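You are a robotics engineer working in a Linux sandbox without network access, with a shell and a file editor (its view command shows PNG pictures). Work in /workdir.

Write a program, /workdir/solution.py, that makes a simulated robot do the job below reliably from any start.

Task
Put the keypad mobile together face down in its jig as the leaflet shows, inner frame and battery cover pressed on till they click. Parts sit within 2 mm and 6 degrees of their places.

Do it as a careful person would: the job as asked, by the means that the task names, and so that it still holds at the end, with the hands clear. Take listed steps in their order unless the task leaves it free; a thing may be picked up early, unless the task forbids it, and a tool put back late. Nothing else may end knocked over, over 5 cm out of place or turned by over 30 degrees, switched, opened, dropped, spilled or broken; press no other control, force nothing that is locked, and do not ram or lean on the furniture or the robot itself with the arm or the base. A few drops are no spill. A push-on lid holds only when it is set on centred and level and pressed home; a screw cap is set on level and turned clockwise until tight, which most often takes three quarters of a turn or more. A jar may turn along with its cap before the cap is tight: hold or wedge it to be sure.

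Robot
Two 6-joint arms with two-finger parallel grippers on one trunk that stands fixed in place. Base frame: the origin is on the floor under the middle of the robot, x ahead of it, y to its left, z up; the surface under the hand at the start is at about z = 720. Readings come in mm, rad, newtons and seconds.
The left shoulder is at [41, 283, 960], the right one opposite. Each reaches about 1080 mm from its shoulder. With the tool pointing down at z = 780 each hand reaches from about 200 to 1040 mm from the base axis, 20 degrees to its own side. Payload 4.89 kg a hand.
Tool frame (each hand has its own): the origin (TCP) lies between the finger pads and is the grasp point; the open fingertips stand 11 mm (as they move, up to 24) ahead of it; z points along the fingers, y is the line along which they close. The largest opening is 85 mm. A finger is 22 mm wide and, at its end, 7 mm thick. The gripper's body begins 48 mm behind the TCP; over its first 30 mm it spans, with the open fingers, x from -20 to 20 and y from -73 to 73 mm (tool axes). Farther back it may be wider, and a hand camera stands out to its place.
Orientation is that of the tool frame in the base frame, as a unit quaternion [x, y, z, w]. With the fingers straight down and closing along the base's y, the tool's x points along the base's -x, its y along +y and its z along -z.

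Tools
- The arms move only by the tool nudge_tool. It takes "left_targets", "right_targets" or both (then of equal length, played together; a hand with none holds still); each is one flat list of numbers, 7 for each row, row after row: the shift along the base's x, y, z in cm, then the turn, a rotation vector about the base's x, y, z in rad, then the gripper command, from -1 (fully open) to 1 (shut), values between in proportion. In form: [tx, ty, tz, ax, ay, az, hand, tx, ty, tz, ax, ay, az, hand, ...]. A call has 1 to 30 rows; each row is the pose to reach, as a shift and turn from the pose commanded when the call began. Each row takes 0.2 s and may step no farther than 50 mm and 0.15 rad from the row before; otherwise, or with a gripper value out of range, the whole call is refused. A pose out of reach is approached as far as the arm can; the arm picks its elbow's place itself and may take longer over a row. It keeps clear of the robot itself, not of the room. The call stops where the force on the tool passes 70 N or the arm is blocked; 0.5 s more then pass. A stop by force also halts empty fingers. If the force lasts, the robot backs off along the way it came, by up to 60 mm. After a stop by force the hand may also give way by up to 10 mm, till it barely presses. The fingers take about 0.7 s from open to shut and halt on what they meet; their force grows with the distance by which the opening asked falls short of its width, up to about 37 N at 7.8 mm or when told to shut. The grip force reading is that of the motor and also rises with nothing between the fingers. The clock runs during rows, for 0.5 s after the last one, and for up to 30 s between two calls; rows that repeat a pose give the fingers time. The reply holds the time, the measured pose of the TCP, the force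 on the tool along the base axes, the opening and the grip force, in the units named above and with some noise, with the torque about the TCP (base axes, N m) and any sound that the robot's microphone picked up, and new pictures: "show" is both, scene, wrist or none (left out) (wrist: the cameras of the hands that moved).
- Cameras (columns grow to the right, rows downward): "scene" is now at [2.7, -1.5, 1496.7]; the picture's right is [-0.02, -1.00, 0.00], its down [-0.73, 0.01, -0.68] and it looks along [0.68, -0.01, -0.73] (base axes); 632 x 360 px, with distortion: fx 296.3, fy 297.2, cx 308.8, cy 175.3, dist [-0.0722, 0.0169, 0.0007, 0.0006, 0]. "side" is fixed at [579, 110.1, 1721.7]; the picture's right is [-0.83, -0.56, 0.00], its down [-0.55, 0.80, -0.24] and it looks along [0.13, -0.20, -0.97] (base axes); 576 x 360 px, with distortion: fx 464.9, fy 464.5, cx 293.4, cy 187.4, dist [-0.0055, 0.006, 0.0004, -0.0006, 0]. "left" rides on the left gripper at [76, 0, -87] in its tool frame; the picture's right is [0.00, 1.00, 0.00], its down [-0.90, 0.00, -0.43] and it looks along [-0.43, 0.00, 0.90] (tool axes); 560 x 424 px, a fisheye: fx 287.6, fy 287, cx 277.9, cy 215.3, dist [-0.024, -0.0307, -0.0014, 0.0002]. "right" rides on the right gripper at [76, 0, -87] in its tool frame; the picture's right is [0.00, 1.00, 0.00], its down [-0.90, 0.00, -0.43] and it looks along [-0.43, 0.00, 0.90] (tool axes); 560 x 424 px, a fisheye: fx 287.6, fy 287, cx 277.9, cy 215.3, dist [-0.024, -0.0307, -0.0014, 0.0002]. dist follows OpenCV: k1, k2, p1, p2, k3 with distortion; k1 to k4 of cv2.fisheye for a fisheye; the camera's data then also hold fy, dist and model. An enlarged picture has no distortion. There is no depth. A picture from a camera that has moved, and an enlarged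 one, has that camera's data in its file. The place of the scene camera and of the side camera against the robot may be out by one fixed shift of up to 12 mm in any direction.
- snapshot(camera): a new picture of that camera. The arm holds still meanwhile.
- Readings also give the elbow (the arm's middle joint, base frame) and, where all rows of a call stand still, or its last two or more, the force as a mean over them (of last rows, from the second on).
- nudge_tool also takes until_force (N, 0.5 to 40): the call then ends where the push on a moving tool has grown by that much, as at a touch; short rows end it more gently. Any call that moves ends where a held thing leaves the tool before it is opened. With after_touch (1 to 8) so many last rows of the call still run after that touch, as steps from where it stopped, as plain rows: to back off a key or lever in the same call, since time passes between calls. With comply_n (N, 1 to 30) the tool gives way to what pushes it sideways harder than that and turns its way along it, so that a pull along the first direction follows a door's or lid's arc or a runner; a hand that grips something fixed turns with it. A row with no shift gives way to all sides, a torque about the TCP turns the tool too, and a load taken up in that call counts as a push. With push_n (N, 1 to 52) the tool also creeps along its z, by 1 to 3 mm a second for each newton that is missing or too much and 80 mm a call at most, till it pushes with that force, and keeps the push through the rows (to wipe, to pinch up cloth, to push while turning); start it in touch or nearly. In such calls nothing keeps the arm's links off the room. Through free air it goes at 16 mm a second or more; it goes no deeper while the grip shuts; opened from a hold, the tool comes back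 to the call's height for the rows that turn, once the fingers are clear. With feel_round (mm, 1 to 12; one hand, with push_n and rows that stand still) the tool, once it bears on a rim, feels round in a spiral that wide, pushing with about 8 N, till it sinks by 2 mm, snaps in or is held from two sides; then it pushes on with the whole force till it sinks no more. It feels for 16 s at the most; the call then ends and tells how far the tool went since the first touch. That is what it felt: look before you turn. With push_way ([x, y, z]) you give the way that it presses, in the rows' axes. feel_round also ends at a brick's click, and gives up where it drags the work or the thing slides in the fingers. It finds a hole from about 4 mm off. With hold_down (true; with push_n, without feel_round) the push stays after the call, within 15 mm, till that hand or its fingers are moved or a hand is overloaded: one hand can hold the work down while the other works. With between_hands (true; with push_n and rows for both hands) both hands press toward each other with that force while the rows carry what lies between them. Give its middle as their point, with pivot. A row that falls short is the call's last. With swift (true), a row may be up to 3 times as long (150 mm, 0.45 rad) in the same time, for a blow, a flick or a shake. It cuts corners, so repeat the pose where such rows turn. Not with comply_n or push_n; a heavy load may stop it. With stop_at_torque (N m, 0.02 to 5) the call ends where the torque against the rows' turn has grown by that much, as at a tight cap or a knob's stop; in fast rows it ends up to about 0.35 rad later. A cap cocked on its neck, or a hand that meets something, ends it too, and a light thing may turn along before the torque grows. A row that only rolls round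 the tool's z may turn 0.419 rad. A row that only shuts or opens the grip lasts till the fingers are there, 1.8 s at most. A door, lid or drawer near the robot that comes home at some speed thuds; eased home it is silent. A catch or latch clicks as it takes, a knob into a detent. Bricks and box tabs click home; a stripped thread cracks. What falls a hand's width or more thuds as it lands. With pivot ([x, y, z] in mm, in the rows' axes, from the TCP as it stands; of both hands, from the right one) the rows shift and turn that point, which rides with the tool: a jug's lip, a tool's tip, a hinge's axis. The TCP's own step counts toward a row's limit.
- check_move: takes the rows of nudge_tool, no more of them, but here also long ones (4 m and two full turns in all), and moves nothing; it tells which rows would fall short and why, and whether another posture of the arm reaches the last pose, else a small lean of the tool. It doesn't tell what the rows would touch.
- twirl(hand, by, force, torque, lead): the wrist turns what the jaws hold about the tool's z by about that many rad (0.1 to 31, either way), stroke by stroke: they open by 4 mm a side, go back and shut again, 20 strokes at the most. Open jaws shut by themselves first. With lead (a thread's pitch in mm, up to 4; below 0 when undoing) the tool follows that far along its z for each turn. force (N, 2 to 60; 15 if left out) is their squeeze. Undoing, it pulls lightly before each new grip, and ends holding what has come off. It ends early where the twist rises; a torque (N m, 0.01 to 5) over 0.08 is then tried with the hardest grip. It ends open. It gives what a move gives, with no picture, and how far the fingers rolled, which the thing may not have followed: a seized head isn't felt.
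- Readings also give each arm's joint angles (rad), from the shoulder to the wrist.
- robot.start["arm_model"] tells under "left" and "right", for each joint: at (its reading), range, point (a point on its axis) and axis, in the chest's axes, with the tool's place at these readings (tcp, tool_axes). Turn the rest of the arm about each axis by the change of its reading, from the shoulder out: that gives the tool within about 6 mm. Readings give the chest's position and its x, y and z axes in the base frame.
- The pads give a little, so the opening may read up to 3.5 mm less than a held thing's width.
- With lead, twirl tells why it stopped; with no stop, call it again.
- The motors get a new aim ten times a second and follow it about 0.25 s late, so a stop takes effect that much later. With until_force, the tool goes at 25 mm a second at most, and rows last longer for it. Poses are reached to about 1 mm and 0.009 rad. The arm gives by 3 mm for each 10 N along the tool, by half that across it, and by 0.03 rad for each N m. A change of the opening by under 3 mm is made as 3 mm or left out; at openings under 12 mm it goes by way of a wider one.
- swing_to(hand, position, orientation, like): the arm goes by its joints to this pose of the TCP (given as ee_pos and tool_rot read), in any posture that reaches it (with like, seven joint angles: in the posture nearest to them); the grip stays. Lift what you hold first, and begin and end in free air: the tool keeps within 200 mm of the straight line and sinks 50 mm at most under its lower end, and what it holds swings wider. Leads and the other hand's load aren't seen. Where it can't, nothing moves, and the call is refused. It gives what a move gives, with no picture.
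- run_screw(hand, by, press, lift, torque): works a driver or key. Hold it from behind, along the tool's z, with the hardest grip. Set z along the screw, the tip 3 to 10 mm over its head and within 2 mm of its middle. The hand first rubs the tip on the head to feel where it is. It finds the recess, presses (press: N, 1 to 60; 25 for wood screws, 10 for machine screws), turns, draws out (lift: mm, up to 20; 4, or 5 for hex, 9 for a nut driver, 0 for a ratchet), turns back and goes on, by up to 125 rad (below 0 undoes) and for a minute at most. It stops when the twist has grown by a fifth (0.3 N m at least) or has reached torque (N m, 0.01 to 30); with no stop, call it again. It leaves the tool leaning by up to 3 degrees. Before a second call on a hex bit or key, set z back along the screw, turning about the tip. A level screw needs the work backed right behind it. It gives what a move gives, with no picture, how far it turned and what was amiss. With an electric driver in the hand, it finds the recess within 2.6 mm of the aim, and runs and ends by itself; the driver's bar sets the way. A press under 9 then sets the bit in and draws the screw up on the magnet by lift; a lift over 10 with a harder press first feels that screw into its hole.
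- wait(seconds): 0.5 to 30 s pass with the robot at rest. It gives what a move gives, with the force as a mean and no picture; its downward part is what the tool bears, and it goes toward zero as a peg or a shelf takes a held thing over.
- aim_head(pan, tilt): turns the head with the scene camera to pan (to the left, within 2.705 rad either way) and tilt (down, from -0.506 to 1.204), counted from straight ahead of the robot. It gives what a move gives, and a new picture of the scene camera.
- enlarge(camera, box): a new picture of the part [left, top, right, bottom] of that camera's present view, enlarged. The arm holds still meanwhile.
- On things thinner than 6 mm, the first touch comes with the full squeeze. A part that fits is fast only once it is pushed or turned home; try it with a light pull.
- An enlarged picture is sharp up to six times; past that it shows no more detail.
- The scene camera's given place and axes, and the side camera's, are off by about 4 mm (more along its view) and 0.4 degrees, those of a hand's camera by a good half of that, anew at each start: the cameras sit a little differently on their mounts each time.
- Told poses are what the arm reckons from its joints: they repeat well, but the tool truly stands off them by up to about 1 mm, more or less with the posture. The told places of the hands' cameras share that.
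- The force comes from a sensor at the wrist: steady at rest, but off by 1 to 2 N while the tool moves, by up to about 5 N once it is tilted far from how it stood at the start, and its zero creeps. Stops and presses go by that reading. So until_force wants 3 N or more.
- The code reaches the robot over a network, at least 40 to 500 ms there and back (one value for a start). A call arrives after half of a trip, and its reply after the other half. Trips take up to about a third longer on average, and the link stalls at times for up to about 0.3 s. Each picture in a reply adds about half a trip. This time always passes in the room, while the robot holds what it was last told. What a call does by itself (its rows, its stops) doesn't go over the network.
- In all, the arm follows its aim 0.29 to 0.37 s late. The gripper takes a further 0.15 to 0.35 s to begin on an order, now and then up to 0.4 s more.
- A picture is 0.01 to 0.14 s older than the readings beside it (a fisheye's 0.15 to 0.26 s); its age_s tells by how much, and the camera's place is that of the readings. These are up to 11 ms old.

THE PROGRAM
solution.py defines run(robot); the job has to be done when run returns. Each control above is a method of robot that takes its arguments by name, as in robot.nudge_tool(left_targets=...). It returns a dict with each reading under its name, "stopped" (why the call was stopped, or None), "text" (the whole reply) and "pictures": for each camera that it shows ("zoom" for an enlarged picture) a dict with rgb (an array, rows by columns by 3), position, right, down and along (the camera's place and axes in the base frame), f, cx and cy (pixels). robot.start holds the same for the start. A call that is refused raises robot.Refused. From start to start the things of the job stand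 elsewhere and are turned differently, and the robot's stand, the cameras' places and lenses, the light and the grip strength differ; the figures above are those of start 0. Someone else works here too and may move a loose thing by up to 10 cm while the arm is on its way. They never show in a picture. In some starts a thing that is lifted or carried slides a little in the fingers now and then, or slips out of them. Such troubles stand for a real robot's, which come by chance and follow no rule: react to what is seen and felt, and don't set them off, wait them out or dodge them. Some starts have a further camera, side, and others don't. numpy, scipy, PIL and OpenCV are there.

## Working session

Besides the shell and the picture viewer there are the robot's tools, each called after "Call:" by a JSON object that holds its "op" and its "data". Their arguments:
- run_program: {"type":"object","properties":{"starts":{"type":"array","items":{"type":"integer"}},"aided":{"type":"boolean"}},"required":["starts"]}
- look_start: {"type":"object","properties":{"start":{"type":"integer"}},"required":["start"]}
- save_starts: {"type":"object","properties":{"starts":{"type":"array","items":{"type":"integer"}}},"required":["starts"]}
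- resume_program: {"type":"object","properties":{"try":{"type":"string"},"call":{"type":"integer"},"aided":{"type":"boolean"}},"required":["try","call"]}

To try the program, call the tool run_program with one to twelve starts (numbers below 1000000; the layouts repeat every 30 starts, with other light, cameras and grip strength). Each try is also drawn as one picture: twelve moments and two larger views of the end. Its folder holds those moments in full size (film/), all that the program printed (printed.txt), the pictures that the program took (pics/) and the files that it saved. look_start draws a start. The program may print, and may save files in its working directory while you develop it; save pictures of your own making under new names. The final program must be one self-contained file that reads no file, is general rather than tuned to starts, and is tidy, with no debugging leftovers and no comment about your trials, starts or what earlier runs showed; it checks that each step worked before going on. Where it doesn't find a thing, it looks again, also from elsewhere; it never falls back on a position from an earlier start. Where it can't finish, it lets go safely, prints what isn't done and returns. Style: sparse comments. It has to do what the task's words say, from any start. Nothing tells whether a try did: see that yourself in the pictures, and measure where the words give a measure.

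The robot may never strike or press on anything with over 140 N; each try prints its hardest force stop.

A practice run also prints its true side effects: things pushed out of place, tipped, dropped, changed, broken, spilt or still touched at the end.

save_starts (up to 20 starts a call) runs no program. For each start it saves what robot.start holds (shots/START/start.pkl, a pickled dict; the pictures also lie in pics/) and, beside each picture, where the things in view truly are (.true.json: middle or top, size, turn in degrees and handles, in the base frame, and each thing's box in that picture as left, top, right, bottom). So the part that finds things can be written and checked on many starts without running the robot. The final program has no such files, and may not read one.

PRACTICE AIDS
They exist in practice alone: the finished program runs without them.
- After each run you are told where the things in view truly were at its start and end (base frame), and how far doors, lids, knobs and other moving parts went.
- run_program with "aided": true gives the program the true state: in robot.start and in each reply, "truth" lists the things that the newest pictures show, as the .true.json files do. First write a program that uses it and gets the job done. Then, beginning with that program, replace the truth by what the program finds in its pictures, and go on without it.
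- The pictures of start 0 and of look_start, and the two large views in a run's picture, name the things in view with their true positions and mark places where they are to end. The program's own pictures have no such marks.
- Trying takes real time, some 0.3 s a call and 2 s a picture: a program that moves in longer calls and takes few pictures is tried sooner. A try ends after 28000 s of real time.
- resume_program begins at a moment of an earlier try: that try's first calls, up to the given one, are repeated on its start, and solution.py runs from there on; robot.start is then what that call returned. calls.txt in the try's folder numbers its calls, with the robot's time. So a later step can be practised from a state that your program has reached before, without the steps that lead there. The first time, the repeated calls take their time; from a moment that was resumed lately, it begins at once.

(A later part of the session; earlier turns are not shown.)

View /workdir/runs/062_start75/film.png

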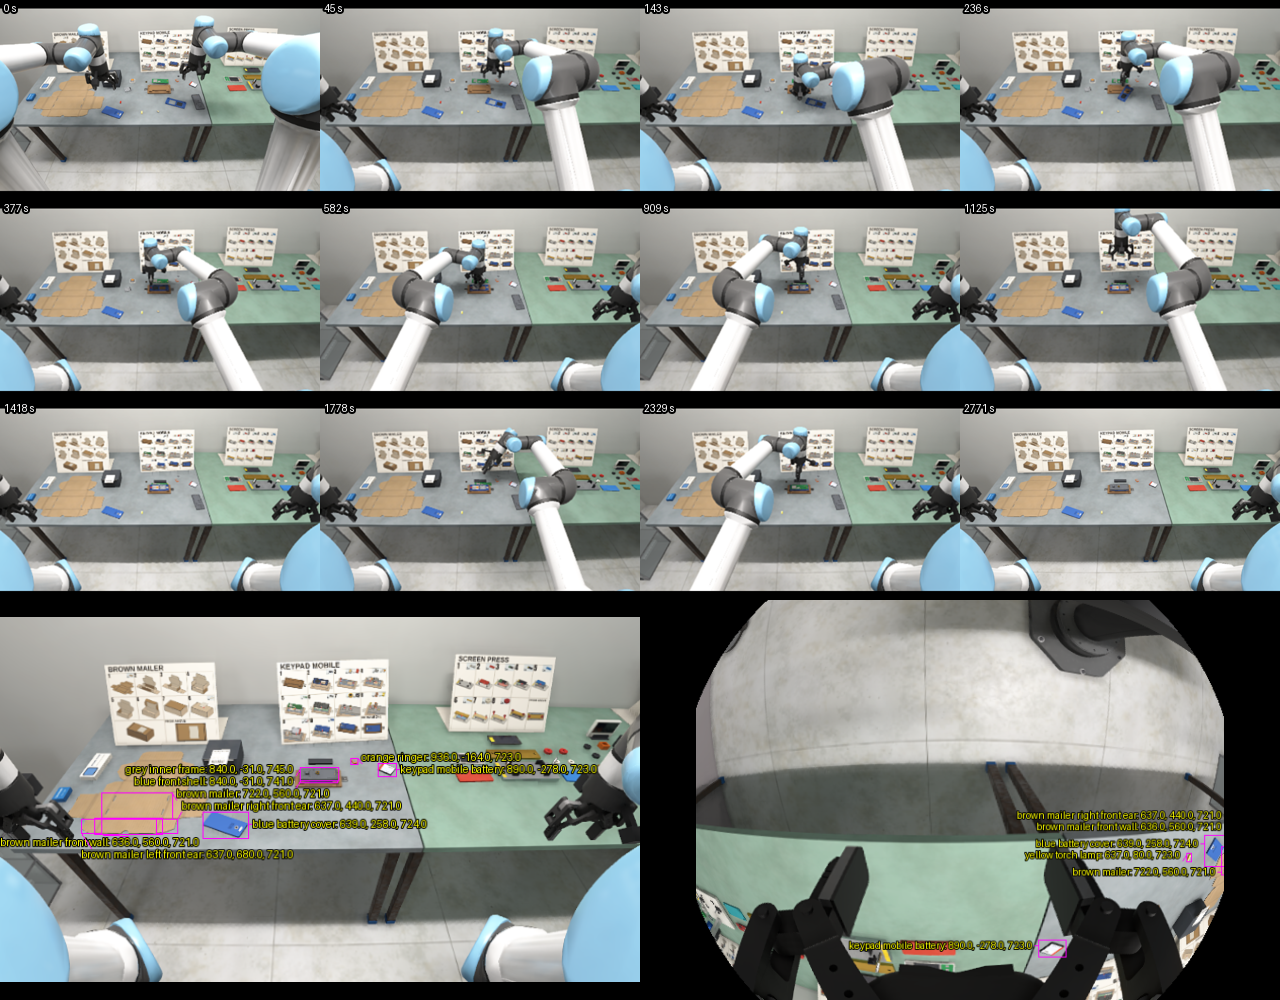

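```bash
cd /workdir; sed -n '/\[562\]/,$p' runs/062_start72/notes.txt | grep -v 'spot#.* locate' | cut -c1-220 | head -90; grep -n "stopped" runs/062_start72/calls.txt | tail -8 | cut -c1-250; cat show.py
```

```text
[562] -- find charging socket
[569] silhouette charging socket [836.19  74.14 727.83] y88.9 t15.8 0.66
[576] examined charging socket 0 [847.34  81.7  748.32] y176.9 t12.0 0.40 changed -0.10 like 0.44 0.53 marks 0.02 0.17 False
[576] examined charging socket 0 [849.57  83.32 752.28] y-1.1 t19.5 0.45 changed -0.16 like 0.50 0.57 marks 0.71 0.12 False
[576] examined charging socket 0 [851.88  88.08 742.86] y-107.1 t44.7 0.39 changed -0.20 like 0.51 0.68 marks 0.04 0.42 True
[576] examined charging socket 1 [852.01  79.74 727.59] y-179.6 t17.5 0.78 changed -0.21 like 0.64 0.37 marks 0.01 0.03 True
[576] examined charging socket 1 [851.6   79.94 727.96] y-179.7 t6.2 0.69 changed -0.20 like 0.69 0.37 marks 0.01 0.01 True
[576] examined charging socket 1 [854.5   78.82 726.97] y-179.3 t35.7 0.45 changed -0.20 like 0.44 0.40 marks 0.02 0.02 True
[576] examined charging socket 2 [870.89  77.88 666.42] y175.8 t19.1 0.52 changed -0.06 like 0.87 0.80 marks 0.02 0.02 False
[576] examined charging socket 2 [862.5   89.52 704.86] y179.8 t6.2 0.56 changed -0.07 like 0.71 0.32 marks 0.01 0.38 False
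[576] examined charging socket 2 [850.27  73.61 708.72] y-179.9 t24.6 0.55 changed -0.10 like 0.90 0.87 marks 0.00 0.01 False
[576] examined charging socket 3 [859.71  72.33 729.18] y-2.5 t16.4 0.76 changed -0.12 like 0.85 0.90 marks 0.12 0.13 False
[576] examined charging socket 3 [862.66  76.33 726.56] y0.0 t15.8 0.73 changed -0.11 like 0.83 0.85 marks 0.51 0.20 False
[576] examined charging socket 3 [856.75  74.17 702.1 ] y179.1 t39.5 0.52 changed -0.10 like 0.52 0.30 marks 0.39 0.30 False
[580]   spot#424 search charging socket [789.76  73.47 720.07] y89.7 t0.2 d [-0.73 -6.39  0.07] m 0.32
[580]   spot#425 search charging socket [925.28 -27.34 727.  ] y179.3 t5.9 d [ 35.22 -47.11  -0.8 ] m 0.63
[580]   spot#426 search charging socket [918.68 -22.91 739.38] y179.5 t2.6 d [ 28.62 -42.69  -0.12] m 0.51
[580]   spot#427 search charging socket/1 [790.41  78.49 720.  ] y0.4 t0.1 d [-0.07 -1.38  0.  ] m 0.44
[580]   spot#428 search charging socket/2 [789.71  78.59 719.98] y-0.5 t0.1 d [-0.77 -1.28 -0.02] m 0.44
[580]   spot#429 search charging socket/3 [778.38 -22.68 719.76] y-49.4 t0.8 d [ -12.11 -102.54   -0.24] m 0.97
[587] examined charging socket 0 [778.75 -22.85 720.72] y-47.5 t0.7 0.29 changed 0.71 like 0.51 0.57 marks 0.15 0.02 True
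[587] examined charging socket 1 [779.49 -22.16 720.75] y-47.5 t0.7 0.48 changed 0.69 like 0.61 0.75 marks 0.05 0.03 True
[587] examined charging socket 2 [778.54 -21.17 723.92] y-47.0 t5.8 0.68 changed 0.58 like 0.91 0.92 marks 0.08 0.07 True
[587] examined charging socket 3 [777.55 -19.19 712.07] y-47.2 t4.7 0.68 changed 0.35 like 0.35 0.97 marks 0.03 0.17 False
[595] examined charging socket 0 [790.8   80.04 727.33] y90.1 t1.9 0.60 changed 0.88 like 0.12 0.18 marks 0.52 0.44 True
[595] examined charging socket 1 [790.12  74.38 739.01] y-90.0 t1.5 0.62 changed 1.03 like 0.01 0.15 marks 0.14 0.08 False
[595] examined charging socket 2 [789.15  78.82 721.84] y-1.1 t5.1 0.71 changed 0.75 like 0.05 0.17 marks 0.11 0.09 True
[595] examined charging socket 3 [788.08  81.91 728.59] y-89.4 t15.5 0.72 changed 0.59 like 0.01 0.00 marks 0.48 0.48 False
[595] FOUND charging socket 2 [789.15  78.82 721.84] y-1.1 t5.1 0.67
[595] plan_roll 100 0 None
[595] plan 103.33 left False q 0 lean 0.00 shift 0.00 skew 0.00
[599]   spot#462 aim_at charging socket/2 [799.21  76.38 721.58] y-89.6 t5.1 d [10.07 -2.45 -0.26] m 0.94
[599] plan_roll 23 0 ('right', 0, 54)
[604]   spot#463 aim_at charging socket/2 [795.18  75.83 721.55] y-2.7 t5.1 d [-4.04 -0.54 -0.02] m 0.91
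[604] plan_roll 100 0 None
[604] plan 103.29 right False q 1 lean 0.00 shift 0.00 skew 0.00
[609]   spot#464 aim_at charging socket/2 [794.82  76.29 721.59] y-4.9 t5.1 d [-0.35  0.46  0.04] m 0.91
[613]   STOP stopped in row 2 (right hand): the force on the tool passed its limit at 70 N (the readings are from after the stop); the commanded pose is now the measured one
[613] TROUBLE the right arm was stopped (stopped in row 2 (right hand): the force on the tool passed its limit at 70 N (the readings are from after the stop); the commanded pose is now the measured one)
[613] plan_roll 100 0 None
[613] plan 103.82 right False q 3 lean 0.00 shift 0.00 skew 0.00
[618]   spot#465 aim_at charging socket/2 [794.88  76.68 721.63] y-4.6 t5.1 d [0.05 0.39 0.03] m 0.84
[624]   STOP stopped in row 2 (right hand): the force on the tool passed its limit at 70 N (the readings are from after the stop); the commanded pose is now the measured one
[624] TROUBLE the right arm was stopped (stopped in row 2 (right hand): the force on the tool passed its limit at 70 N (the readings are from after the stop); the commanded pose is now the measured one)
[624] plan_roll 100 0 None
[624] plan 104.25 left False q 0 lean 0.00 shift 0.00 skew 0.00
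[626]   SOUND heard: thud
[629]   spot#466 aim_at charging socket/2 [795.12  76.74 721.63] y-4.6 t5.1 d [0.24 0.06 0.01] m 0.31
[629] TROUBLE the charging socket is not where it was
[629] -- find charging socket
[636] silhouette charging socket [835.84  75.15 727.73] y87.6 t7.5 0.69
[643] examined charging socket 0 [852.01  84.02 750.76] y92.4 t8.5 0.36 changed -0.20 like 0.49 0.62 marks 0.19 0.44 False
[643] examined charging socket 0 [854.37  78.28 736.57] y177.8 t12.8 0.57 changed -0.21 like 0.49 0.42 marks 0.77 0.61 True
[643] examined charging socket 0 [854.43  76.05 723.79] y178.7 t38.5 0.43 changed -0.19 like 0.47 0.47 marks 0.09 0.03 False
[643] examined charging socket 1 [851.73  78.75 728.18] y0.2 t11.4 0.67 changed -0.22 like 0.41 0.38 marks 0.01 0.00 True
[643] examined charging socket 1 [849.    83.04 741.93] y-178.0 t3.6 0.52 changed -0.17 like 0.41 0.35 marks 0.02 0.01 True
[643] examined charging socket 1 [855.67  77.99 725.07] y-180.0 t40.8 0.75 changed -0.18 like 0.45 0.42 marks 0.00 0.01 False
[643] examined charging socket 2 [847.88  84.9  734.57] y2.3 t8.8 0.59 changed -0.13 like 0.75 0.39 marks 0.16 0.28 True
[643] examined charging socket 2 [862.95  89.12 702.92] y0.3 t4.8 0.57 changed -0.07 like 0.70 0.31 marks 0.03 0.40 False
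[643] examined charging socket 2 [853.97  66.17 691.69] y-179.9 t26.5 0.57 changed -0.10 like 0.90 0.88 marks 0.00 0.01 False
[643] examined charging socket 3 [858.85  79.12 731.66] y1.8 t12.1 0.84 changed -0.12 like 0.89 0.80 marks 0.07 0.08 False
[643] examined charging socket 3 [859.8   75.63 727.99] y1.0 t6.2 0.87 changed -0.11 like 0.89 0.85 marks 0.12 0.09 False
[643] examined charging socket 3 [856.43  74.45 697.63] y179.3 t34.9 0.46 changed -0.10 like 0.56 0.37 marks 0.02 0.38 False
[647]   spot#515 search charging socket [880.2  -23.72 719.8 ] y0.8 t0.4 d [  85.32 -100.4    -0.2 ] m 0.30
[647]   spot#516 search charging socket [925.36 -19.99 726.9 ] y0.1 t3.2 d [ 35.3  -39.76  -0.9 ] m 0.52
[647]   spot#517 search charging socket [919.13 -21.69 738.85] y0.0 t0.5 d [ 29.07 -41.47  -0.65] m 0.37
[647]   spot#518 search charging socket/1 [911.32 -39.38 719.99] y-0.5 t0.1 d [ 116.45 -116.06   -0.01] m 0.48
[647]   spot#519 search charging socket/2 [862.22  74.64 720.02] y0.3 t0.6 d [67.35 -2.04  0.02] m 0.47
[647]   spot#520 search charging socket/3 [778.18 -22.59 719.78] y-48.8 t0.6 d [-16.7  -99.27  -0.22] m 0.97
[654] examined charging socket 0 [778.61 -22.99 720.35] y-47.9 t0.9 0.29 changed 0.70 like 0.52 0.60 marks 0.19 0.04 True
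[654] examined charging socket 1 [779.39 -22.21 720.37] y-47.5 t1.1 0.43 changed 0.69 like 0.62 0.76 marks 0.06 0.03 True
[654] examined charging socket 2 [778.3  -20.42 723.56] y-47.6 t9.1 0.68 changed 0.56 like 0.88 0.93 marks 0.08 0.07 True
[654] examined charging socket 3 [778.62 -21.58 719.64] y-47.4 t5.9 0.72 changed 0.60 like 0.98 0.93 marks 0.07 0.08 True
[654] FOUND charging socket 3 [778.62 -21.58 720.  ] y-47.4 t0.0 0.58
[660] dragged [-14.72 -13.54   0.  ] [-14.71 -13.31   0.3 ] 733.93
[661] -- find charging socket
[669] silhouette charging socket [835.85  75.62 726.8 ] y91.2 t25.7 0.67
[676] examined charging socket 0 [850.86  79.68 732.74] y6.5 t25.3 0.32 changed -0.21 like 0.49 0.39 marks 0.03 0.03 True
[676] examined charging socket 0 [854.02  96.45 726.1 ] y90.4 t5.9 0.46 changed -0.21 like 0.49 0.64 marks 0.09 0.39 True
[676] examined charging socket 0 [857.97  87.97 705.65] y179.8 t33.2 0.40 changed -0.11 like 0.46 0.62 marks 0.14 0.03 False
[676] examined charging socket 1 [853.18  83.77 720.98] y3.3 t24.7 0.75 changed -0.15 like 0.70 0.38 marks 0.00 0.02 False
[676] examined charging socket 1 [851.89  79.94 727.55] y-179.0 t4.8 0.62 changed -0.21 like 0.70 0.38 marks 0.01 0.04 True
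[676] examined charging socket 1 [853.95  77.73 729.94] y-1.1 t35.7 0.52 changed -0.21 like 0.46 0.40 marks 0.01 0.02 True
[676] examined charging socket 2 [852.85  87.61 735.28] y4.7 t23.2 0.58 changed -0.14 like 0.52 0.34 marks 0.07 0.01 True
[676] examined charging socket 2 [850.59  90.45 721.44] y179.5 t6.4 0.65 changed -0.13 like 0.72 0.55 marks 0.27 0.29 False
[676] examined charging socket 2 [864.98  80.72 670.66] y180.0 t39.9 0.54 changed -0.11 like 0.38 0.73 marks 0.25 0.02 False
[676] examined charging socket 3 [859.33  83.42 729.76] y4.9 t28.4 0.87 changed -0.10 like 0.85 0.68 marks 0.12 0.14 False
[676] examined charging socket 3 [861.46  77.88 721.65] y-179.7 t5.4 0.67 changed -0.07 like 0.89 0.88 marks 0.14 0.16 False
[676] examined charging socket 3 [850.33  63.53 730.85] y179.9 t40.3 0.53 changed -0.03 like 0.57 0.57 marks 0.36 0.37 True
[680]   spot#585 search charging socket [763.18 -36.48 719.91] y2.2 t0.1 d [-0.72 -1.37 -0.09] m 0.39
import sys
from dv import *
run=sys.argv[1]; ids=[int(a) for a in sys.argv[2:]]
L=pickle.load(open(sorted(glob.glob(f'/workdir/runs/{run}*/log.pkl'),key=len)[0],'rb'))['log']
P=lambda t: Pose(t[0],Rot.from_quat(t[1]))
ims=[]
for i in ids:
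    e=L[i]; v=unplain(e['view']); im=overlay(SHAPES[e['name']],v,P(e['pose']))
    cv2.putText(im,'%d %s %s %.2f'%(i,e['who'],e['name'],e['match']),(4,16),0,0.5,(255,255,0),1,cv2.LINE_AA)
    ims.append(im)
save('/workdir/tmp/show.png',tile(ims,3 if len(ims)>4 else 2))
```

```bash
cd /workdir; python show.py 062_start72 424 429 462 463 464 466; sed -n '/\[520\]/,/\[562\]/p' runs/062_start72/notes.txt | grep -v 'spot#.* locate\|examined' | cut -c1-200; grep -n "chart" runs/062_start72/notes.txt | head -20 | cut -c1-150; sed -n '608,626p' runs/062_start72/calls.txt | cut -c1-200
```

```text
[520] FOUND charging socket 1 [835.79 -72.78 720.82] y-123.5 t13.6 0.63
[520] plan_roll 100 10.20 None
[520] plan 66.20 left False q 2 lean -4.00 shift -3.75 skew 0.00
[525]   spot#374 aim_at charging socket/1 [835.01 -70.65 720.47] y-123.9 t13.6 d [-0.78  2.13 -0.35] m 0.71
[529] gripped 15.90 h 0.21 floor 719.97
[546] plan_roll 10 0 ('left', 0, 34)
[551]   spot#375 aim_at charging socket/1 [790.49  79.86 720.12] y-89.5 t0.0 d [0.42 0.09 0.12] m 0.86
[556] gripped 15.90 h -0.06 floor 720.12
[560] rolled [ 0.26 -0.   11.22]
[562] -- find charging socket
3:[39]   charted front shell 0.86 [ 808. -252.  720.] y153.8 t0.0
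4:[39]   charted charging socket 0.81 [833.  74. 720.] y-90.0 t0.0
5:[39]   charted battery cover 0.80 [698. -74. 720.] y-6.5 t0.0
6:[39]   charted earpiece 0.77 [877. 210. 720.] y-11.3 t0.0
7:[39]   charted main board 0.77 [992.  74. 728.] y-84.7 t0.0
8:[39]   charted keypad 0.74 [786.92  23.08 720.  ] y11.3 t0.0
9:[39]   charted torch lamp 0.71 [ 944. -225.  720.] y-60.0 t0.0
10:[39]   charted display 0.71 [822.31 133.85 720.  ] y111.7 t0.0
11:[39]   charted ringer 0.67 [796.15 -33.85 720.  ] y-30.0 t0.0
12:[39]   charted vibration motor 0.61 [ 981. -105.  720.] y0.0 t0.0
13:[39]   charted battery 0.55 [ 917.69 -136.92  720.  ] y30.9 t0.0
14:[39]   charted inner frame 0.53 [704. 182. 720.] y68.7 t0.0
15:[39]   charted camera 0.47 [ 860. -158.  720.] y-33.8 t0.0
16:[39] chart 373s missing [] jig [890.06  19.77 720.  ] y-90.0 t0.0
608 1499.5 s nudge_tool
609 1499.7 s enlarge
610 1501.3 s nudge_tool
611 1502.5 s nudge_tool
612 1503.7 s nudge_tool
613 1505.3 s nudge_tool
614 1508.2 s nudge_tool
615 1513.4 s nudge_tool
616 1515.0 s nudge_tool
617 1518.3 s nudge_tool
618 1518.5 s enlarge
619 1520.2 s nudge_tool
620 1522.3 s nudge_tool
621 1523.5 s nudge_tool
622 1524.7 s nudge_tool
623 1525.8 s nudge_tool
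624 1527.1 s nudge_tool
625 1529.7 s nudge_tool
626 1534.9 s nudge_tool
```

View /workdir/tmp/show.png

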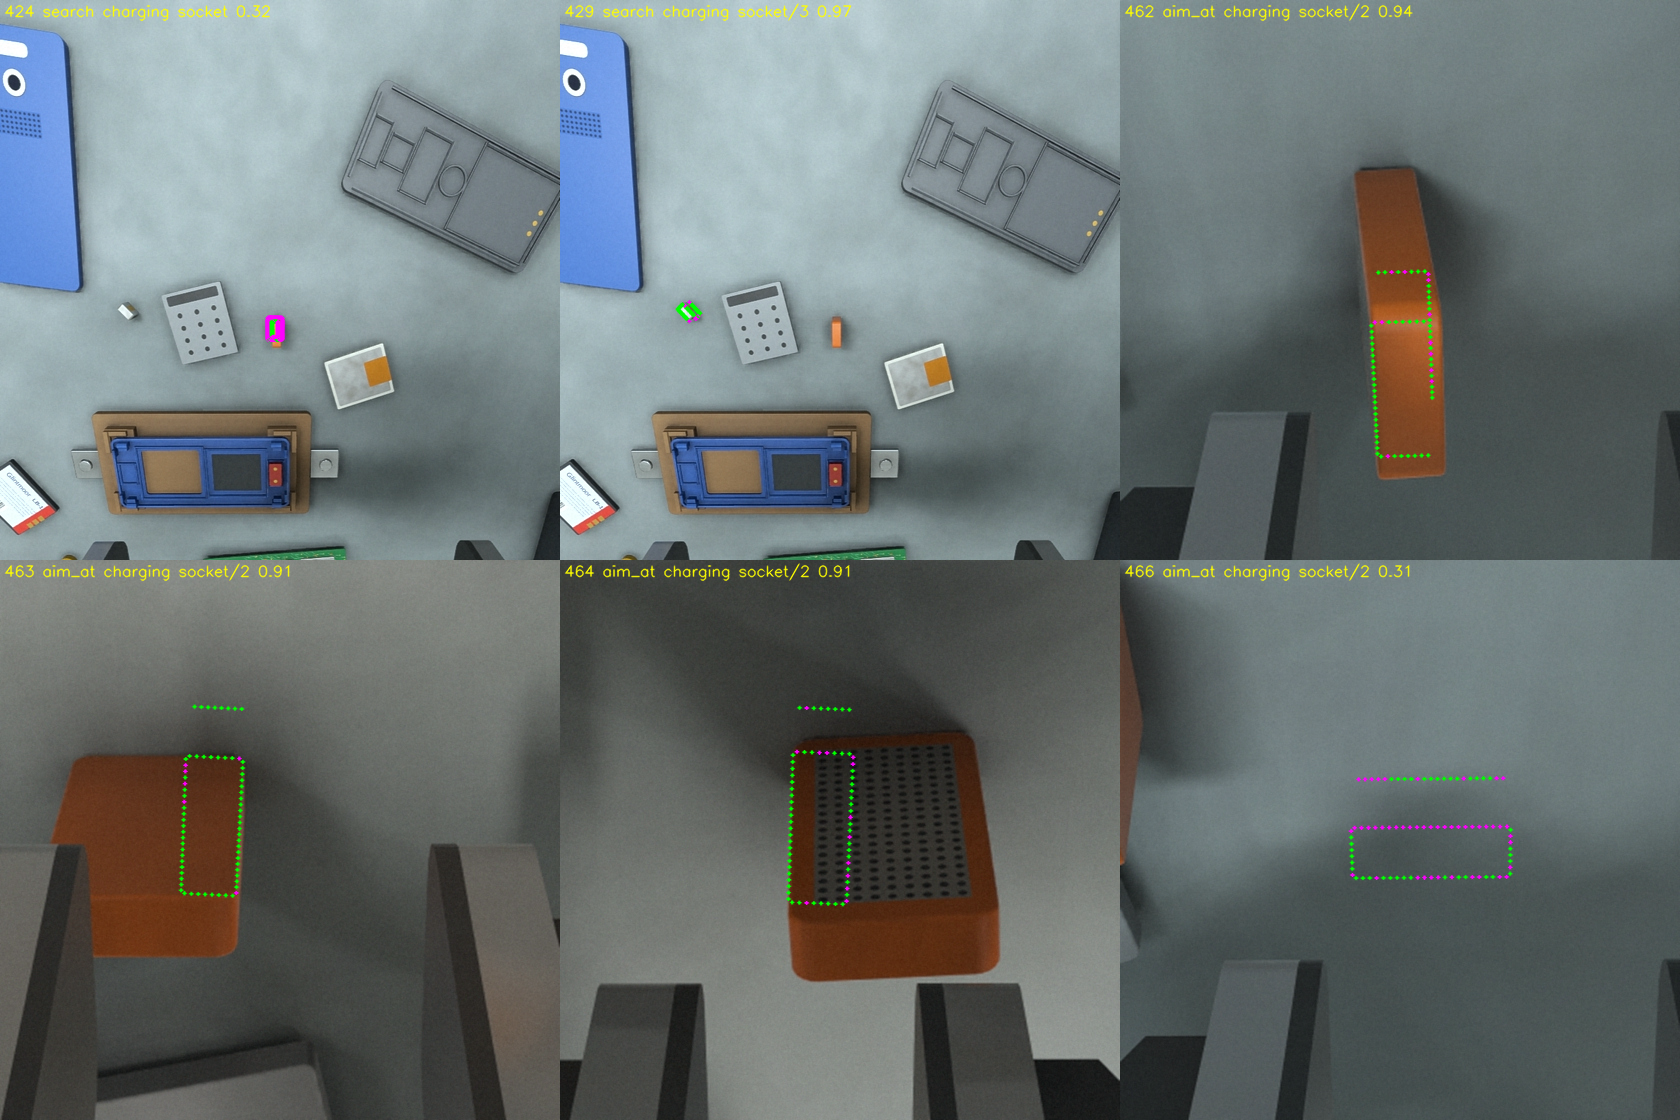

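```bash
cd /workdir; cat src/b_shapes.py; cat src/c_vision.py
```

```text
# ---------------------------------------------------------------- shapes

COLOURS = dict(
    table=(128, 140, 152), blue=(62, 95, 168), black=(48, 51, 56), dark=(62, 66, 74), grey=(96, 104, 116),
    pale=(143, 149, 162), silver=(172, 175, 183), white=(210, 214, 218), red=(182, 74, 70),
    gold=(190, 172, 115), brass=(170, 148, 85), amber=(205, 138, 55), orange=(182, 123, 92),
    yellow=(203, 193, 100), green=(50, 124, 80), navy=(38, 48, 86), brown=(150, 112, 78))


def tone(rgb):
    """Brightness and two colour axes, in which a change of light is a mere offset."""
    r, g, b = np.moveaxis(np.log(np.asarray(rgb, np.float32) + 14), -1, 0)
    return np.stack([(r + g + b) / 3, 0.9 * (r - b), 1.2 * (g - (r + b) / 2)], -1)


class Patch:
    """A level rectangle with round corners; `foot` is the lower end of its side walls."""

    def __init__(self, colour, z, lx, ly=None, r=0.0, x=0.0, y=0.0, foot=None, weight=1.0):
        self.colour, self.z, self.foot, self.weight = colour, z, foot, weight
        self.mid = np.array([x, y], float)
        self.r = lx / 2 if ly is None else max(r, 0.01)
        self.core = np.array([lx, ly or lx]) / 2 - self.r

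    def distance(self, xy):
        d = np.abs(xy - self.mid) - self.core
        return np.linalg.norm(np.maximum(d, 0), axis=-1) + np.minimum(d.max(-1), 0) - self.r

    def rim(self, gap):
        points, normals = [], []
        for k, sign in enumerate([(1, 1), (-1, 1), (-1, -1), (1, -1)]):
            corner = self.mid + self.core * sign
            n = int(round(self.r * np.pi / 2 / min(gap, 0.6 * self.r + 0.5)))
            for a in (k + (np.arange(n) + 0.5) / max(n, 1)) * np.pi / 2:
                normals.append(np.array([np.cos(a), np.sin(a)]))
                points.append(corner + self.r * normals[-1])
            out = np.array([np.cos((k + 1) * np.pi / 2), np.sin((k + 1) * np.pi / 2)])
            length = 2 * self.core[k % 2]
            n = int(round(length / gap))
            for t in (np.arange(n) + 0.5) / max(n, 1) * length:
                normals.append(out)
                points.append(corner + self.r * out + t * np.array([-out[1], out[0]]))
        return np.array(points), np.array(normals)


class Shape:
    """The edges and colours of a thing seen from above; later patches cover earlier ones.

    `blocks` (x from, x to, y from, y to, height) make up its bulk and are mirrored in x and y.
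    """

    def __init__(self, patches, period=2 * np.pi, blocks=()):
        self.patches, self.period = patches, period
        body = patches[0]
        self.size = 2 * (body.core + body.r)
        self.top = body.z
        self.height = max([patch.z for patch in patches] + [block[4] for block in blocks])
        self.blocks = blocks or [(0, self.size[0] / 2, 0, self.size[1] / 2, self.height)]
        gap = np.clip(self.size.sum() / 70, 0.6, 2.0)
        rows = []
        for k, patch in enumerate(patches):
            xy, out = patch.rim(gap)
            inner, outer = self.cover(xy - 0.3 * out), self.cover(xy + 0.3 * out)
            for q, n, i, o in zip(xy, out, inner, outer):
                if i != k or o > k or not patch.weight:
                    continue
                step = tone(COLOURS[patches[o].colour if o >= 0 else 'table']) - tone(COLOURS[patch.colour])
                heights = [patch.z] if patch.foot is None else [patch.z, patch.foot] if step.any() else []
                rows += [[*q, z, *n, 0, *step, patch.weight, o < 0, foot, k] for foot, z in enumerate(heights)]
        rows = np.array(rows)
        self.points, self.normals, self.steps = rows[:, :3], rows[:, 3:6], rows[:, 6:9]
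        self.weights, self.outer, self.foot = rows[:, 9], rows[:, 10] > 0, rows[:, 11] > 0
        self.patch = rows[:, 12].astype(int)
        self.faint = ~self.steps.any(1)
        xy = np.array(list(product(np.linspace(-0.43, 0.43, 12), repeat=2))) * self.size
        xy = xy[np.all([np.abs(patch.distance(xy)) > 0.5 for patch in patches], 0) & (self.cover(xy) >= 0)]
        self.face = np.c_[xy, [patches[k].z for k in self.cover(xy)]]
        self.tones = tone([COLOURS[patches[k].colour] for k in self.cover(xy)])

    def cover(self, xy):
        index = np.full(len(xy), -1)
        for k, patch in enumerate(self.patches):
            index[patch.distance(xy) < 0] = k
        return index

    def fallen(self, back):
        """The thing on its back and, where it is small enough to stay so, on its sides."""
        body, (length, width) = self.patches[0], self.size
        back = Shape(back or [Patch(body.colour, self.top, length, width, body.r, foot=0)], min(self.period, np.pi))
        if not body.core.any():
            slices = [Patch(body.colour, body.r * (1 + h), self.top, width * np.sqrt(1 - h * h), foot=body.r * (1 - h))
                      for h in np.linspace(0, 0.95, 9)]
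            sides = [[Patch(body.colour, 1.5 * body.r, self.top, width, weight=0)] + slices]
        else:
            sides = [[Patch(body.colour, high, self.top, wide, foot=0)]
                     for high, wide in sorted({(length, width), (width, length)}) if high < 21]
        return [back] + [Shape(side, np.pi) for side in sides]

    def box(self, pose, margin=0.0):
        half = self.size / 2 + margin
        return Box(pose, [*-half, 0], [*half, self.height])

    def solids(self, pose, margin):
        def spans(near, far):
            return [(near - margin, far + margin), (-far - margin, margin - near)] if near else [(-far - margin, far + margin)]

        return [Box(pose, [x[0], y[0], -5], [x[1], y[1], z])
                for x0, x1, y0, y1, z in self.blocks for x in spans(x0, x1) for y in spans(y0, y1)]

# ---------------------------------------------------------------- vision

class View:
    """One picture with its camera. `covers` are boxes that stand in the way."""

    def __init__(self, picture, covers=()):
        self.rgb = picture.get('rgb')
        axes = np.array([picture['right'], picture['down'], picture['along']], float).T
        self.pose = self.told = Pose(picture['position'], Rot.from_matrix(axes))
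        self.focal = np.array([picture['f'], picture.get('fy', picture['f'])])
        self.centre = np.array([picture['cx'], picture['cy']])
        self.model, self.dist = picture.get('model'), picture.get('dist')
        self.covers = list(covers)

    def past(self, covers):
        view = copy(self)
        view.covers = self.covers + covers
        return view

    def project(self, points, pose=None):
        x, y, z = (pose or self.pose).inv().apply(points).T
        z = np.maximum(z, 1e-3)
        a, b, k = x / z, y / z, self.dist
        r2 = a * a + b * b + 1e-12
        if self.model == 'fisheye':
            t = np.arctan(np.sqrt(r2))
            m = t * (1 + k[0] * t**2 + k[1] * t**4 + k[2] * t**6 + k[3] * t**8) / np.sqrt(r2)
            a, b = a * m, b * m
        elif k is not None:
            m = 1 + k[0] * r2 + k[1] * r2**2 + k[4] * r2**3
            a, b = (a * m + 2 * k[2] * a * b + k[3] * (r2 + 2 * a * a),
                    b * m + 2 * k[3] * a * b + k[2] * (r2 + 2 * b * b))
        return self.centre + self.focal * np.stack([a, b], -1)

    def sees(self, points, pixels, margin=3):
        height, width = self.rgb.shape[:2]
        ok = (pixels > margin).all(1) & (pixels < [width - 1 - margin, height - 1 - margin]).all(1)
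        if self.model == 'fisheye':
            ok &= np.linalg.norm(pixels - self.centre, axis=1) < 0.9 * self.focal[0]
        for cover in self.covers:
            ok[ok] = ~cover.hides(self.pose.p, points[ok])
        return ok

    def detail(self, point):
        """Pixels to the millimetre at a point."""
        return self.focal[0] / max((self.pose.inv().apply(point))[2], 1)

    def sample(self, pixels, blur=0.0):
        rgb = self.rgb.astype(np.float32)
        if blur > 0.3:
            rgb = cv2.GaussianBlur(rgb, (0, 0), blur)
        pixels = np.clip(pixels, -10, 10000).astype(np.float32)
        return cv2.remap(rgb, pixels[..., 0], pixels[..., 1], cv2.INTER_LINEAR, borderMode=cv2.BORDER_REPLICATE)

    def tones(self, points):
        pixels = self.project(points)
        return tone(self.sample(pixels[None]))[0], self.sees(points, pixels)

    def likeness(self, shape, pose):
        """How well the colours at a place suit a shape, in the light that the table round it shows."""
        face, seen = self.tones(pose.apply(shape.face))
        ring, clear = self.tones(pose.apply((shape.points + 10 * shape.normals)[shape.outer]))
        if seen.mean() < 0.3 or not clear.any():
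            return 0.0
        off = (face - shape.tones)[seen] - np.median(ring[clear], 0) + tone(COLOURS['table'])
        # Colours are richer from near by.
        hue = (shape.tones[seen] - tone(COLOURS['table'])) * [0, 1, 1]
        off -= hue * np.clip((off * hue).sum(1) / ((hue**2).sum(1) + 1e-6), 0, 0.7)[:, None]
        return float(np.exp(-0.5 * ((off / [0.45, 0.3, 0.2])**2).sum(1)).mean())


class Plan:
    """Views redrawn as a map of the plane z = 0 of `pose`, with the colour edges in it."""

    def __init__(self, views, pose, half, scale):
        self.pose, self.scale = pose, scale
        self.half = np.ceil(np.array(half) * scale).astype(int)
        ys, xs = np.mgrid[-self.half[1]:self.half[1] + 1, -self.half[0]:self.half[0] + 1] / scale
        points = pose.apply(np.stack([xs, ys, 0 * xs], -1).reshape(-1, 3))
        self.rgb = np.zeros(xs.shape + (3,), np.float32)
        slope = np.zeros(xs.shape + (2, 3), np.float32)
        depth = np.zeros(xs.shape, np.float32)
        for view in views:
            pixels = view.project(points)
            seen = view.sees(points, pixels, 1).reshape(xs.shape)
            if not seen.any():
                continue
            inside = cv2.distanceTransform(seen.astype(np.uint8), cv2.DIST_C, 3)
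            rgb = view.sample(pixels.reshape(xs.shape + (2,)), 0.4 * view.detail(points[seen.ravel()].mean(0)) / scale)
            smooth = tone(cv2.GaussianBlur(rgb, (0, 0), 0.9))
            use = (inside > depth) & (inside > 2)
            self.rgb[use], depth[use] = rgb[use], inside[use]
            slope[use] = np.stack(np.gradient(smooth, axis=(1, 0)), 2)[use]
        self.seen = depth > 0
        self.contrast = np.sqrt((slope**2).sum((2, 3)))
        unit = slope / np.hypot(self.contrast, 0.03)[:, :, None, None]
        gx, gy = unit[:, :, 0], unit[:, :, 1]
        self.layers = [np.dstack([gx, (gx**2 - gy**2).sum(-1)]), np.dstack([gy, 2 * (gx * gy).sum(-1)])]

    def points(self, rows, columns):
        xy = (np.stack([columns, rows], -1) - self.half) / self.scale
        return self.pose.apply(np.c_[xy, np.zeros(len(xy))])

    def search(self, shape, yaws, allowed=None, count=1, apart=None, signed=False):
        """The best places of a shape whose top lies in the plane, as (score, pose), best first."""
        use = ~shape.foot & (np.abs(shape.points[:, 2] - shape.top) < 4)
        weights = shape.weights[use] / shape.weights[use].sum()
        steps = shape.steps[use] / (np.linalg.norm(shape.steps[use], axis=1, keepdims=True) + 1e-6)
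        plain = np.where(shape.outer[use], 0.4 if signed else 1.0, shape.faint[use])
        reach = int(np.linalg.norm(shape.points[:, :2], axis=1).max() * self.scale) + 2
        if allowed is None:
            allowed = np.ones(self.seen.shape, bool)
        rows, columns = np.nonzero(allowed)
        if not len(rows):
            return []
        top, left, bottom, right = rows.min(), columns.min(), rows.max() + 1, columns.max() + 1
        layers = [np.pad(a, ((reach, reach), (reach, reach), (0, 0)))[top:bottom + 2 * reach, left:right + 2 * reach]
                  for a in self.layers]
        best = np.full((bottom - top, right - left), -1, np.float32)
        best_yaw = np.zeros_like(best)
        for yaw in yaws:
            spot = np.rint(turn(yaw).apply(shape.points[use])[:, :2] * self.scale).astype(int) + reach
            nx, ny, _ = turn(yaw).apply(shape.normals[use]).T
            score = 0
            for layer, n, twice in zip(layers, (nx, ny), (nx**2 - ny**2, 2 * nx * ny)):
                kernel = np.zeros((2 * reach + 1, 2 * reach + 1, 4), np.float32)
                np.add.at(kernel, (spot[:, 1], spot[:, 0]),
                          np.c_[steps * (n * (1 - plain))[:, None], twice * plain] * weights[:, None])
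                score = score + cv2.matchTemplate(layer, kernel, cv2.TM_CCORR)
            best_yaw[score > best] = yaw
            best = np.maximum(best, score)
        best[~allowed[top:bottom, left:right]] = -1
        found = []
        for _ in range(count):
            row, column = np.unravel_index(best.argmax(), best.shape)
            if best[row, column] <= 0:
                break
            r = self.pose.r * turn(best_yaw[row, column])
            at = self.points([row + top], [column + left])[0]
            found.append((float(best[row, column]), Pose(at - r.apply(UP) * shape.top, r)))
            cv2.circle(best, (int(column), int(row)), int((apart or shape.size.min() * 0.6) * self.scale) + 1, -1, -1)
        return found


def yaw_range(shape, scale, spread=np.pi):
    step = min(2.0 / (np.linalg.norm(shape.size) / 2 * scale), 0.25)
    spread = min(spread, shape.period / 2)
    return np.linspace(-spread, spread, 2 * int(np.ceil(spread / step)) + 1) if spread > 0.01 else [0.0]


def find_edges(shape, view, pose, span):
    """Looks for each edge of the shape across its expected place, `span` mm to either side."""
    points, normals = pose.apply(shape.points), pose.r.apply(shape.normals)
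    ray = view.pose.p - points
    facing = (ray * normals).sum(1) / np.linalg.norm(ray, axis=1)
    walled = np.array([p.foot is not None for p in shape.patches])[shape.patch]
    crease = walled & ~shape.foot & (facing > 0)
    pixels = view.project(points)
    shown = ~shape.faint & (~shape.foot | (facing > 0)) & (~crease | (facing > 0.15))
    index = np.nonzero(shown & view.sees(points, pixels, 5))[0]
    if not len(index):
        return index, np.zeros((0, 2)), np.zeros((0, 2)), np.zeros(0)
    points, normals, pixels, crease = points[index], normals[index], pixels[index], crease[index]
    along = view.project(points + 0.1 * np.cross(pose.r.apply(UP), normals)) - pixels
    along /= np.linalg.norm(along, axis=1, keepdims=True)
    across = along[:, ::-1] * [1, -1]
    across *= np.sign(((view.project(points + 0.1 * normals) - pixels) * across).sum(1))[:, None]
    span = max(span * view.detail(pose.p), 1.5)
    offsets = np.arange(-np.ceil(span) - 3, np.ceil(span) + 3.1, 0.5)
    line = pixels[:, None] + offsets[:, None] * across[:, None]
    strips = view.sample(np.concatenate([line + k * along[:, None] for k in range(-2, 3)]))
    profile = strips.reshape((5,) + line.shape[:2] + (3,)).mean(0)
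    slope = 2 * gaussian_filter1d(tone(profile), 1.8, axis=1, order=1)
    steps = np.where(crease[:, None], [-1.0, 0, 0], shape.steps[index])
    steps /= np.linalg.norm(steps, axis=1, keepdims=True) + 1e-6
    free = shape.outer[index] & ~crease
    response = np.where(free[:, None], np.linalg.norm(slope * [0.7, 1.3, 1.3], axis=2), (slope * steps[:, None]).sum(2))
    peaks = (response >= np.roll(response, 1, 1)) & (response >= np.roll(response, -1, 1)) & (np.abs(offsets) <= span)
    rank = np.where(peaks, np.sqrt(np.maximum(response, 0)) * np.exp(-0.5 * (offsets / span)**2), 0)
    rows, at = np.arange(len(index)), rank.argmax(1)
    strength = np.where(rank.max(1) > 0, response[rows, at], 0)
    # The place comes from the plain grey levels, which blur shifts to neither side.
    plain = gaussian_filter1d(profile, 1.8, axis=1, order=1)
    plain = (plain * plain[rows, at][:, None]).sum(2)
    at = np.clip(at, 4, len(offsets) - 5)
    for _ in range(3):
        at = at + (plain[rows, at + 1] > plain[rows, at]) - (plain[rows, at - 1] > plain[rows, at])
    a, b, c = plain[rows, at - 1], plain[rows, at], plain[rows, at + 1]
    offset = offsets[at] + 0.5 * np.clip(0.5 * (a - c) / np.minimum(a - 2 * b + c, -1e-9), -1, 1)
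    weight = shape.weights[index] * np.where(crease, 0.25, 1) * np.clip(strength / 0.02 - 0.4, 0, 1)
    return index, pixels + offset[:, None] * across, across, weight


def marks(shape, view, pose, span=0.5):
    """The share of the pattern on a shape's face that shows; a plain face has none."""
    index, _, _, weight = find_edges(shape, view, pose, span)
    inner = ~shape.outer[index]
    return weight[inner].sum() / (shape.weights[index][inner].sum() + 1e-6)


def nudged(pose, change):
    return pose @ Pose(change[:3], Rot.from_rotvec(change[3:6]))


def fit(shape, views, guess, slack, spans=(1.5, 0.7, 0.3, 0.2), mount=None):
    """Fits a shape's pose to the edges in the views.

    `slack` is the doubt about the guess in x, y, z and the three turns. With `mount`, six more
    values are fitted: how the camera truly sits. Returns the pose, the share of the edges in
    view that were found, the share in view, and the mount.
    """
    slack = np.array(slack, float)
    x = np.zeros(len(slack))

    def misses(x, edges):
        pose = nudged(guess, x)
        return np.concatenate([
            ((view.project(pose.apply(shape.points[index]), mount and view.told @ nudged(mount, x[6:])) - at)
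             * across).sum(1) / view.detail(pose.p) for view, (index, at, across, _) in edges])

    for span in spans:
        if mount:
            for view in views:
                view.pose = view.told @ nudged(mount, x[6:])
        edges = [(view, find_edges(shape, view, nudged(guess, x), span)) for view in views]
        edges = [e for e in edges if len(e[1][0])]
        if sum(len(e[1][0]) for e in edges) < 12:
            return guess, 0.0, 0.0, mount
        weight = np.concatenate([e[1][3] for e in edges])
        pixel = 1 / np.mean([view.detail(guess.p) for view, _ in edges])
        width = max(span / 4, 0.4 * pixel)
        tiny = 1e-3 * slack
        miss = misses(x, edges)
        slopes = np.stack([(misses(x + d, edges) - miss) / d.sum() for d in np.diag(tiny)], 1)
        change = np.zeros(len(x))
        for soft in (2, 1.5, 1, 1, 1):
            left = miss + slopes @ change
            w = weight / (1 + (left / (soft * width))**2)**2 / (3 * width)**2
            change = -np.linalg.solve(slopes.T @ (slopes * w[:, None]) + np.diag(slack**-2.0),
                                      slopes.T @ (w * miss) + x / slack**2)
        x = x + change
    index = np.concatenate([e[1][0] for e in edges])
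    good = (np.abs(misses(x, edges)) < max(0.25, 1.2 * pixel)) & (weight > 0)
    support = (shape.weights[index] * good).sum() / shape.weights[index].sum()
    in_view = shape.weights[np.unique(index[~shape.foot[index]])].sum() / shape.weights[~shape.foot & ~shape.faint].sum()
    return nudged(guess, x), support, in_view, mount and nudged(mount, x[6:])


def spot(shape, view, near, reach, spread=np.pi, rise=0.3, tilt=0.003, odds=lambda pose: 1):
    """Finds a shape in one view, within `reach` of a pose along its x and y and turned by up to
    `spread`. Returns its pose and how well it matches."""
    reach, tilt = np.broadcast_to(reach, 2), np.broadcast_to(tilt, 2)
    scale = min(3.0, 110 / shape.size.max(), 150 / reach.max())
    plan = Plan([view], near @ Pose(shape.top * UP), reach + np.linalg.norm(shape.size) / 2, scale)
    cells = np.dstack(np.indices(plan.seen.shape)[::-1])
    allowed = (np.abs(cells - plan.half) <= reach * scale).all(2)
    wide = reach.min() > 30
    found = plan.search(shape, yaw_range(shape, scale, spread), allowed, 6 if wide else 3, None if wide else 1.0, wide)
    guesses = [pose for _, pose in found]
    if spread > 3 and shape.period > 4:
        guesses += [pose.turned(np.pi) for pose in guesses[:2]]
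    slack = [*np.minimum(reach, 3), rise, *tilt, min(spread, shape.period / 2, 0.1)]
    spans = [span for span in (4, 2.5) if span * scale < 3 or rise > 1.5] + [1.5, 0.7, 0.4, 0.3]
    best = near, 0.0
    for guess in [near] + guesses:
        pose, support, in_view, _ = fit(shape, [view], guess, slack, spans)
        match = support * min(1, in_view / 0.25) * odds(pose)
        if match > best[1] + 0.03:
            best = pose, match
    return best


def crossing(views, points):
    """Where the lines of sight through these points meet."""
    rays = [point - view.pose.p for view, point in zip(views, points)]
    across = [np.eye(3) - np.outer(ray, ray) / (ray @ ray) for ray in rays]
    return np.linalg.solve(sum(across), sum(a @ point for a, point in zip(across, points)))


def locate(shape, views, near):
    """The full pose of a shape from two views, and how well it matches."""
    top, guesses = shape.top * UP, [near]
    for reach in (22, 4):
        found = [spot(shape, view, guesses[-1], reach, np.pi, 2.0, 0.15) for view in views]
        middle = crossing(views, [pose.apply(top) for pose, _ in found])
        guesses += [Pose(middle - pose.r.apply(top), pose.r) for pose, _ in sorted(found, key=lambda f: f[1])]
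    slack = [2, 2, 3, 0.2, 0.2, min(0.1, shape.period)]
    fits = [fit(shape, views, guess, slack, (2.5, 1.5, 0.7, 0.5, 0.4)) for guess in guesses]
    return max(((pose, support * min(1, in_view / 0.25)) for pose, support, in_view, _ in fits), key=lambda f: f[1])


def calibrate(views, jig):
    """How a camera sits on its hand, from views of the jig with the wrist turned."""
    poses, matches = zip(*[spot(JIG, view, jig, 20, 0.1, 3.0) for view in views])
    rows = np.vstack([np.c_[np.eye(3), -view.told.r.as_matrix()] for view in views] + [np.c_[np.zeros((3, 3)), np.eye(3) / 20]])
    x = np.linalg.lstsq(rows, np.concatenate([pose.p for pose in poses] + [np.zeros(3)]), rcond=None)[0]
    jig, support, _, mount = fit(JIG, views, Pose(x[:3], poses[np.argmax(matches)].r),
                                 [3, 3, 3, 0.002, 0.002, 0.02, 2, 2, 2, 0.003, 0.003, 0.003],
                                 (2.5, 1.5, 1, 0.7, 0.5), Pose(x[3:]))
    return jig, mount, support


class Change:
    """Where a view differs from an earlier one from the same place. `boxes` are the things known to be there."""

    def __init__(self, before, after, plane, boxes):
        self.view, size = after, after.rgb.shape[1::-1]
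        corners = plane.apply(list(product((-100, 100), (-60, 60), [0])))
        warp = cv2.getPerspectiveTransform(*(np.float32(view.project(corners)) for view in (before, after)))
        old = cv2.warpPerspective(before.rgb, warp, size, borderMode=cv2.BORDER_REPLICATE)
        old, new = (tone(cv2.GaussianBlur(rgb, (0, 0), 1)) for rgb in (old, after.rgb))
        new -= np.median(new - old, (0, 1))
        play = disc(0.7 * after.detail(plane.p))
        off = new - np.clip(new, cv2.erode(old, play), cv2.dilate(old, play))
        # Shadows darken too.
        off[..., 0] *= np.where(off[..., 0] < 0, 0.4, 1)
        self.map = np.clip(np.linalg.norm(off / [0.1, 0.12, 0.08], axis=2) - 0.5, 0, 1)
        self.floor = np.full(self.map.shape, TABLE, np.float32)
        for top in sorted((box.corners()[1::2] for box in boxes), key=lambda top: top[0, 2]):
            pixels = np.clip(after.project(top), -5000, 5000).astype(np.int32)
            cv2.fillConvexPoly(self.floor, cv2.convexHull(pixels), top[0, 2])

    def at(self, points):
        """1 where a point would show in a changed spot, less where it is hidden, least where nothing has changed."""
        pixels = np.rint(self.view.project(points.reshape(-1, 3))).astype(int)
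        column, row = np.clip(pixels, 0, np.array(self.map.shape[::-1]) - 1).T.reshape((2,) + points.shape[:-1])
        return np.where(points[..., 2] > self.floor[row, column] - 2, 1.2 * self.map[row, column] - 0.2, -0.1)


def explains(shape, changes, middles, turns):
    """How well the outline of a shape's box covers the changes, for many poses of its middle at once."""
    size, score = np.array([*shape.size, shape.height]), 0
    grid = np.array(list(product(np.linspace(-0.42, 0.42, 6), np.linspace(-0.42, 0.42, 6), (-0.5, 0.5))))
    points = np.vstack([np.roll(grid, k, 1) for k in range(3)])
    areas = np.trunc(2 * points) * size.prod() / size / 36
    points = middles[:, None] + (points * size) @ turns.inv().as_matrix()
    for change in changes:
        ray = change.view.pose.p - middles
        ray = turns.inv().apply(ray / np.linalg.norm(ray, axis=1, keepdims=True))
        score = score + (np.maximum(ray @ areas.T, 0) * change.at(points)).sum(1)
    return score / len(changes) / (size.prod() / size.min())


def silhouette(shape, changes, region):
    """The pose in a region in which a shape best explains the changes, and how well."""
    rng = np.random.default_rng(0)
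    places = region.pose.apply(rng.uniform(region.low, region.high, (200000, 3)))
    likely = np.maximum(np.mean([change.at(places) for change in changes], 0), 0.001)**3
    middles = rng.choice(places, 3000, p=likely / likely.sum())
    turns = Rot.from_euler('zxy', rng.uniform(-1, 1, (3000, 3)) * [np.pi, 1, 1])
    for step in np.geomspace(1, 0.06, 20):
        tilts = np.arccos(np.clip(turns.apply(UP)[:, 2], -1, 1))
        scores = explains(shape, changes, middles, turns) - 0.06 * tilts
        kept = np.argsort(-scores)[np.arange(500) % 50]
        jitter = step * rng.normal(size=(500, 6)) * (np.arange(500) >= 50)[:, None]
        middles = middles[kept] + jitter[:, :3] * (1.5 + shape.size.max() / 20)
        turns = Rot.from_rotvec(jitter[:, 3:] * 0.3) * turns[kept]
    return Pose(middles[0], turns[0]) @ Pose(-shape.height / 2 * UP), scores.max()
```

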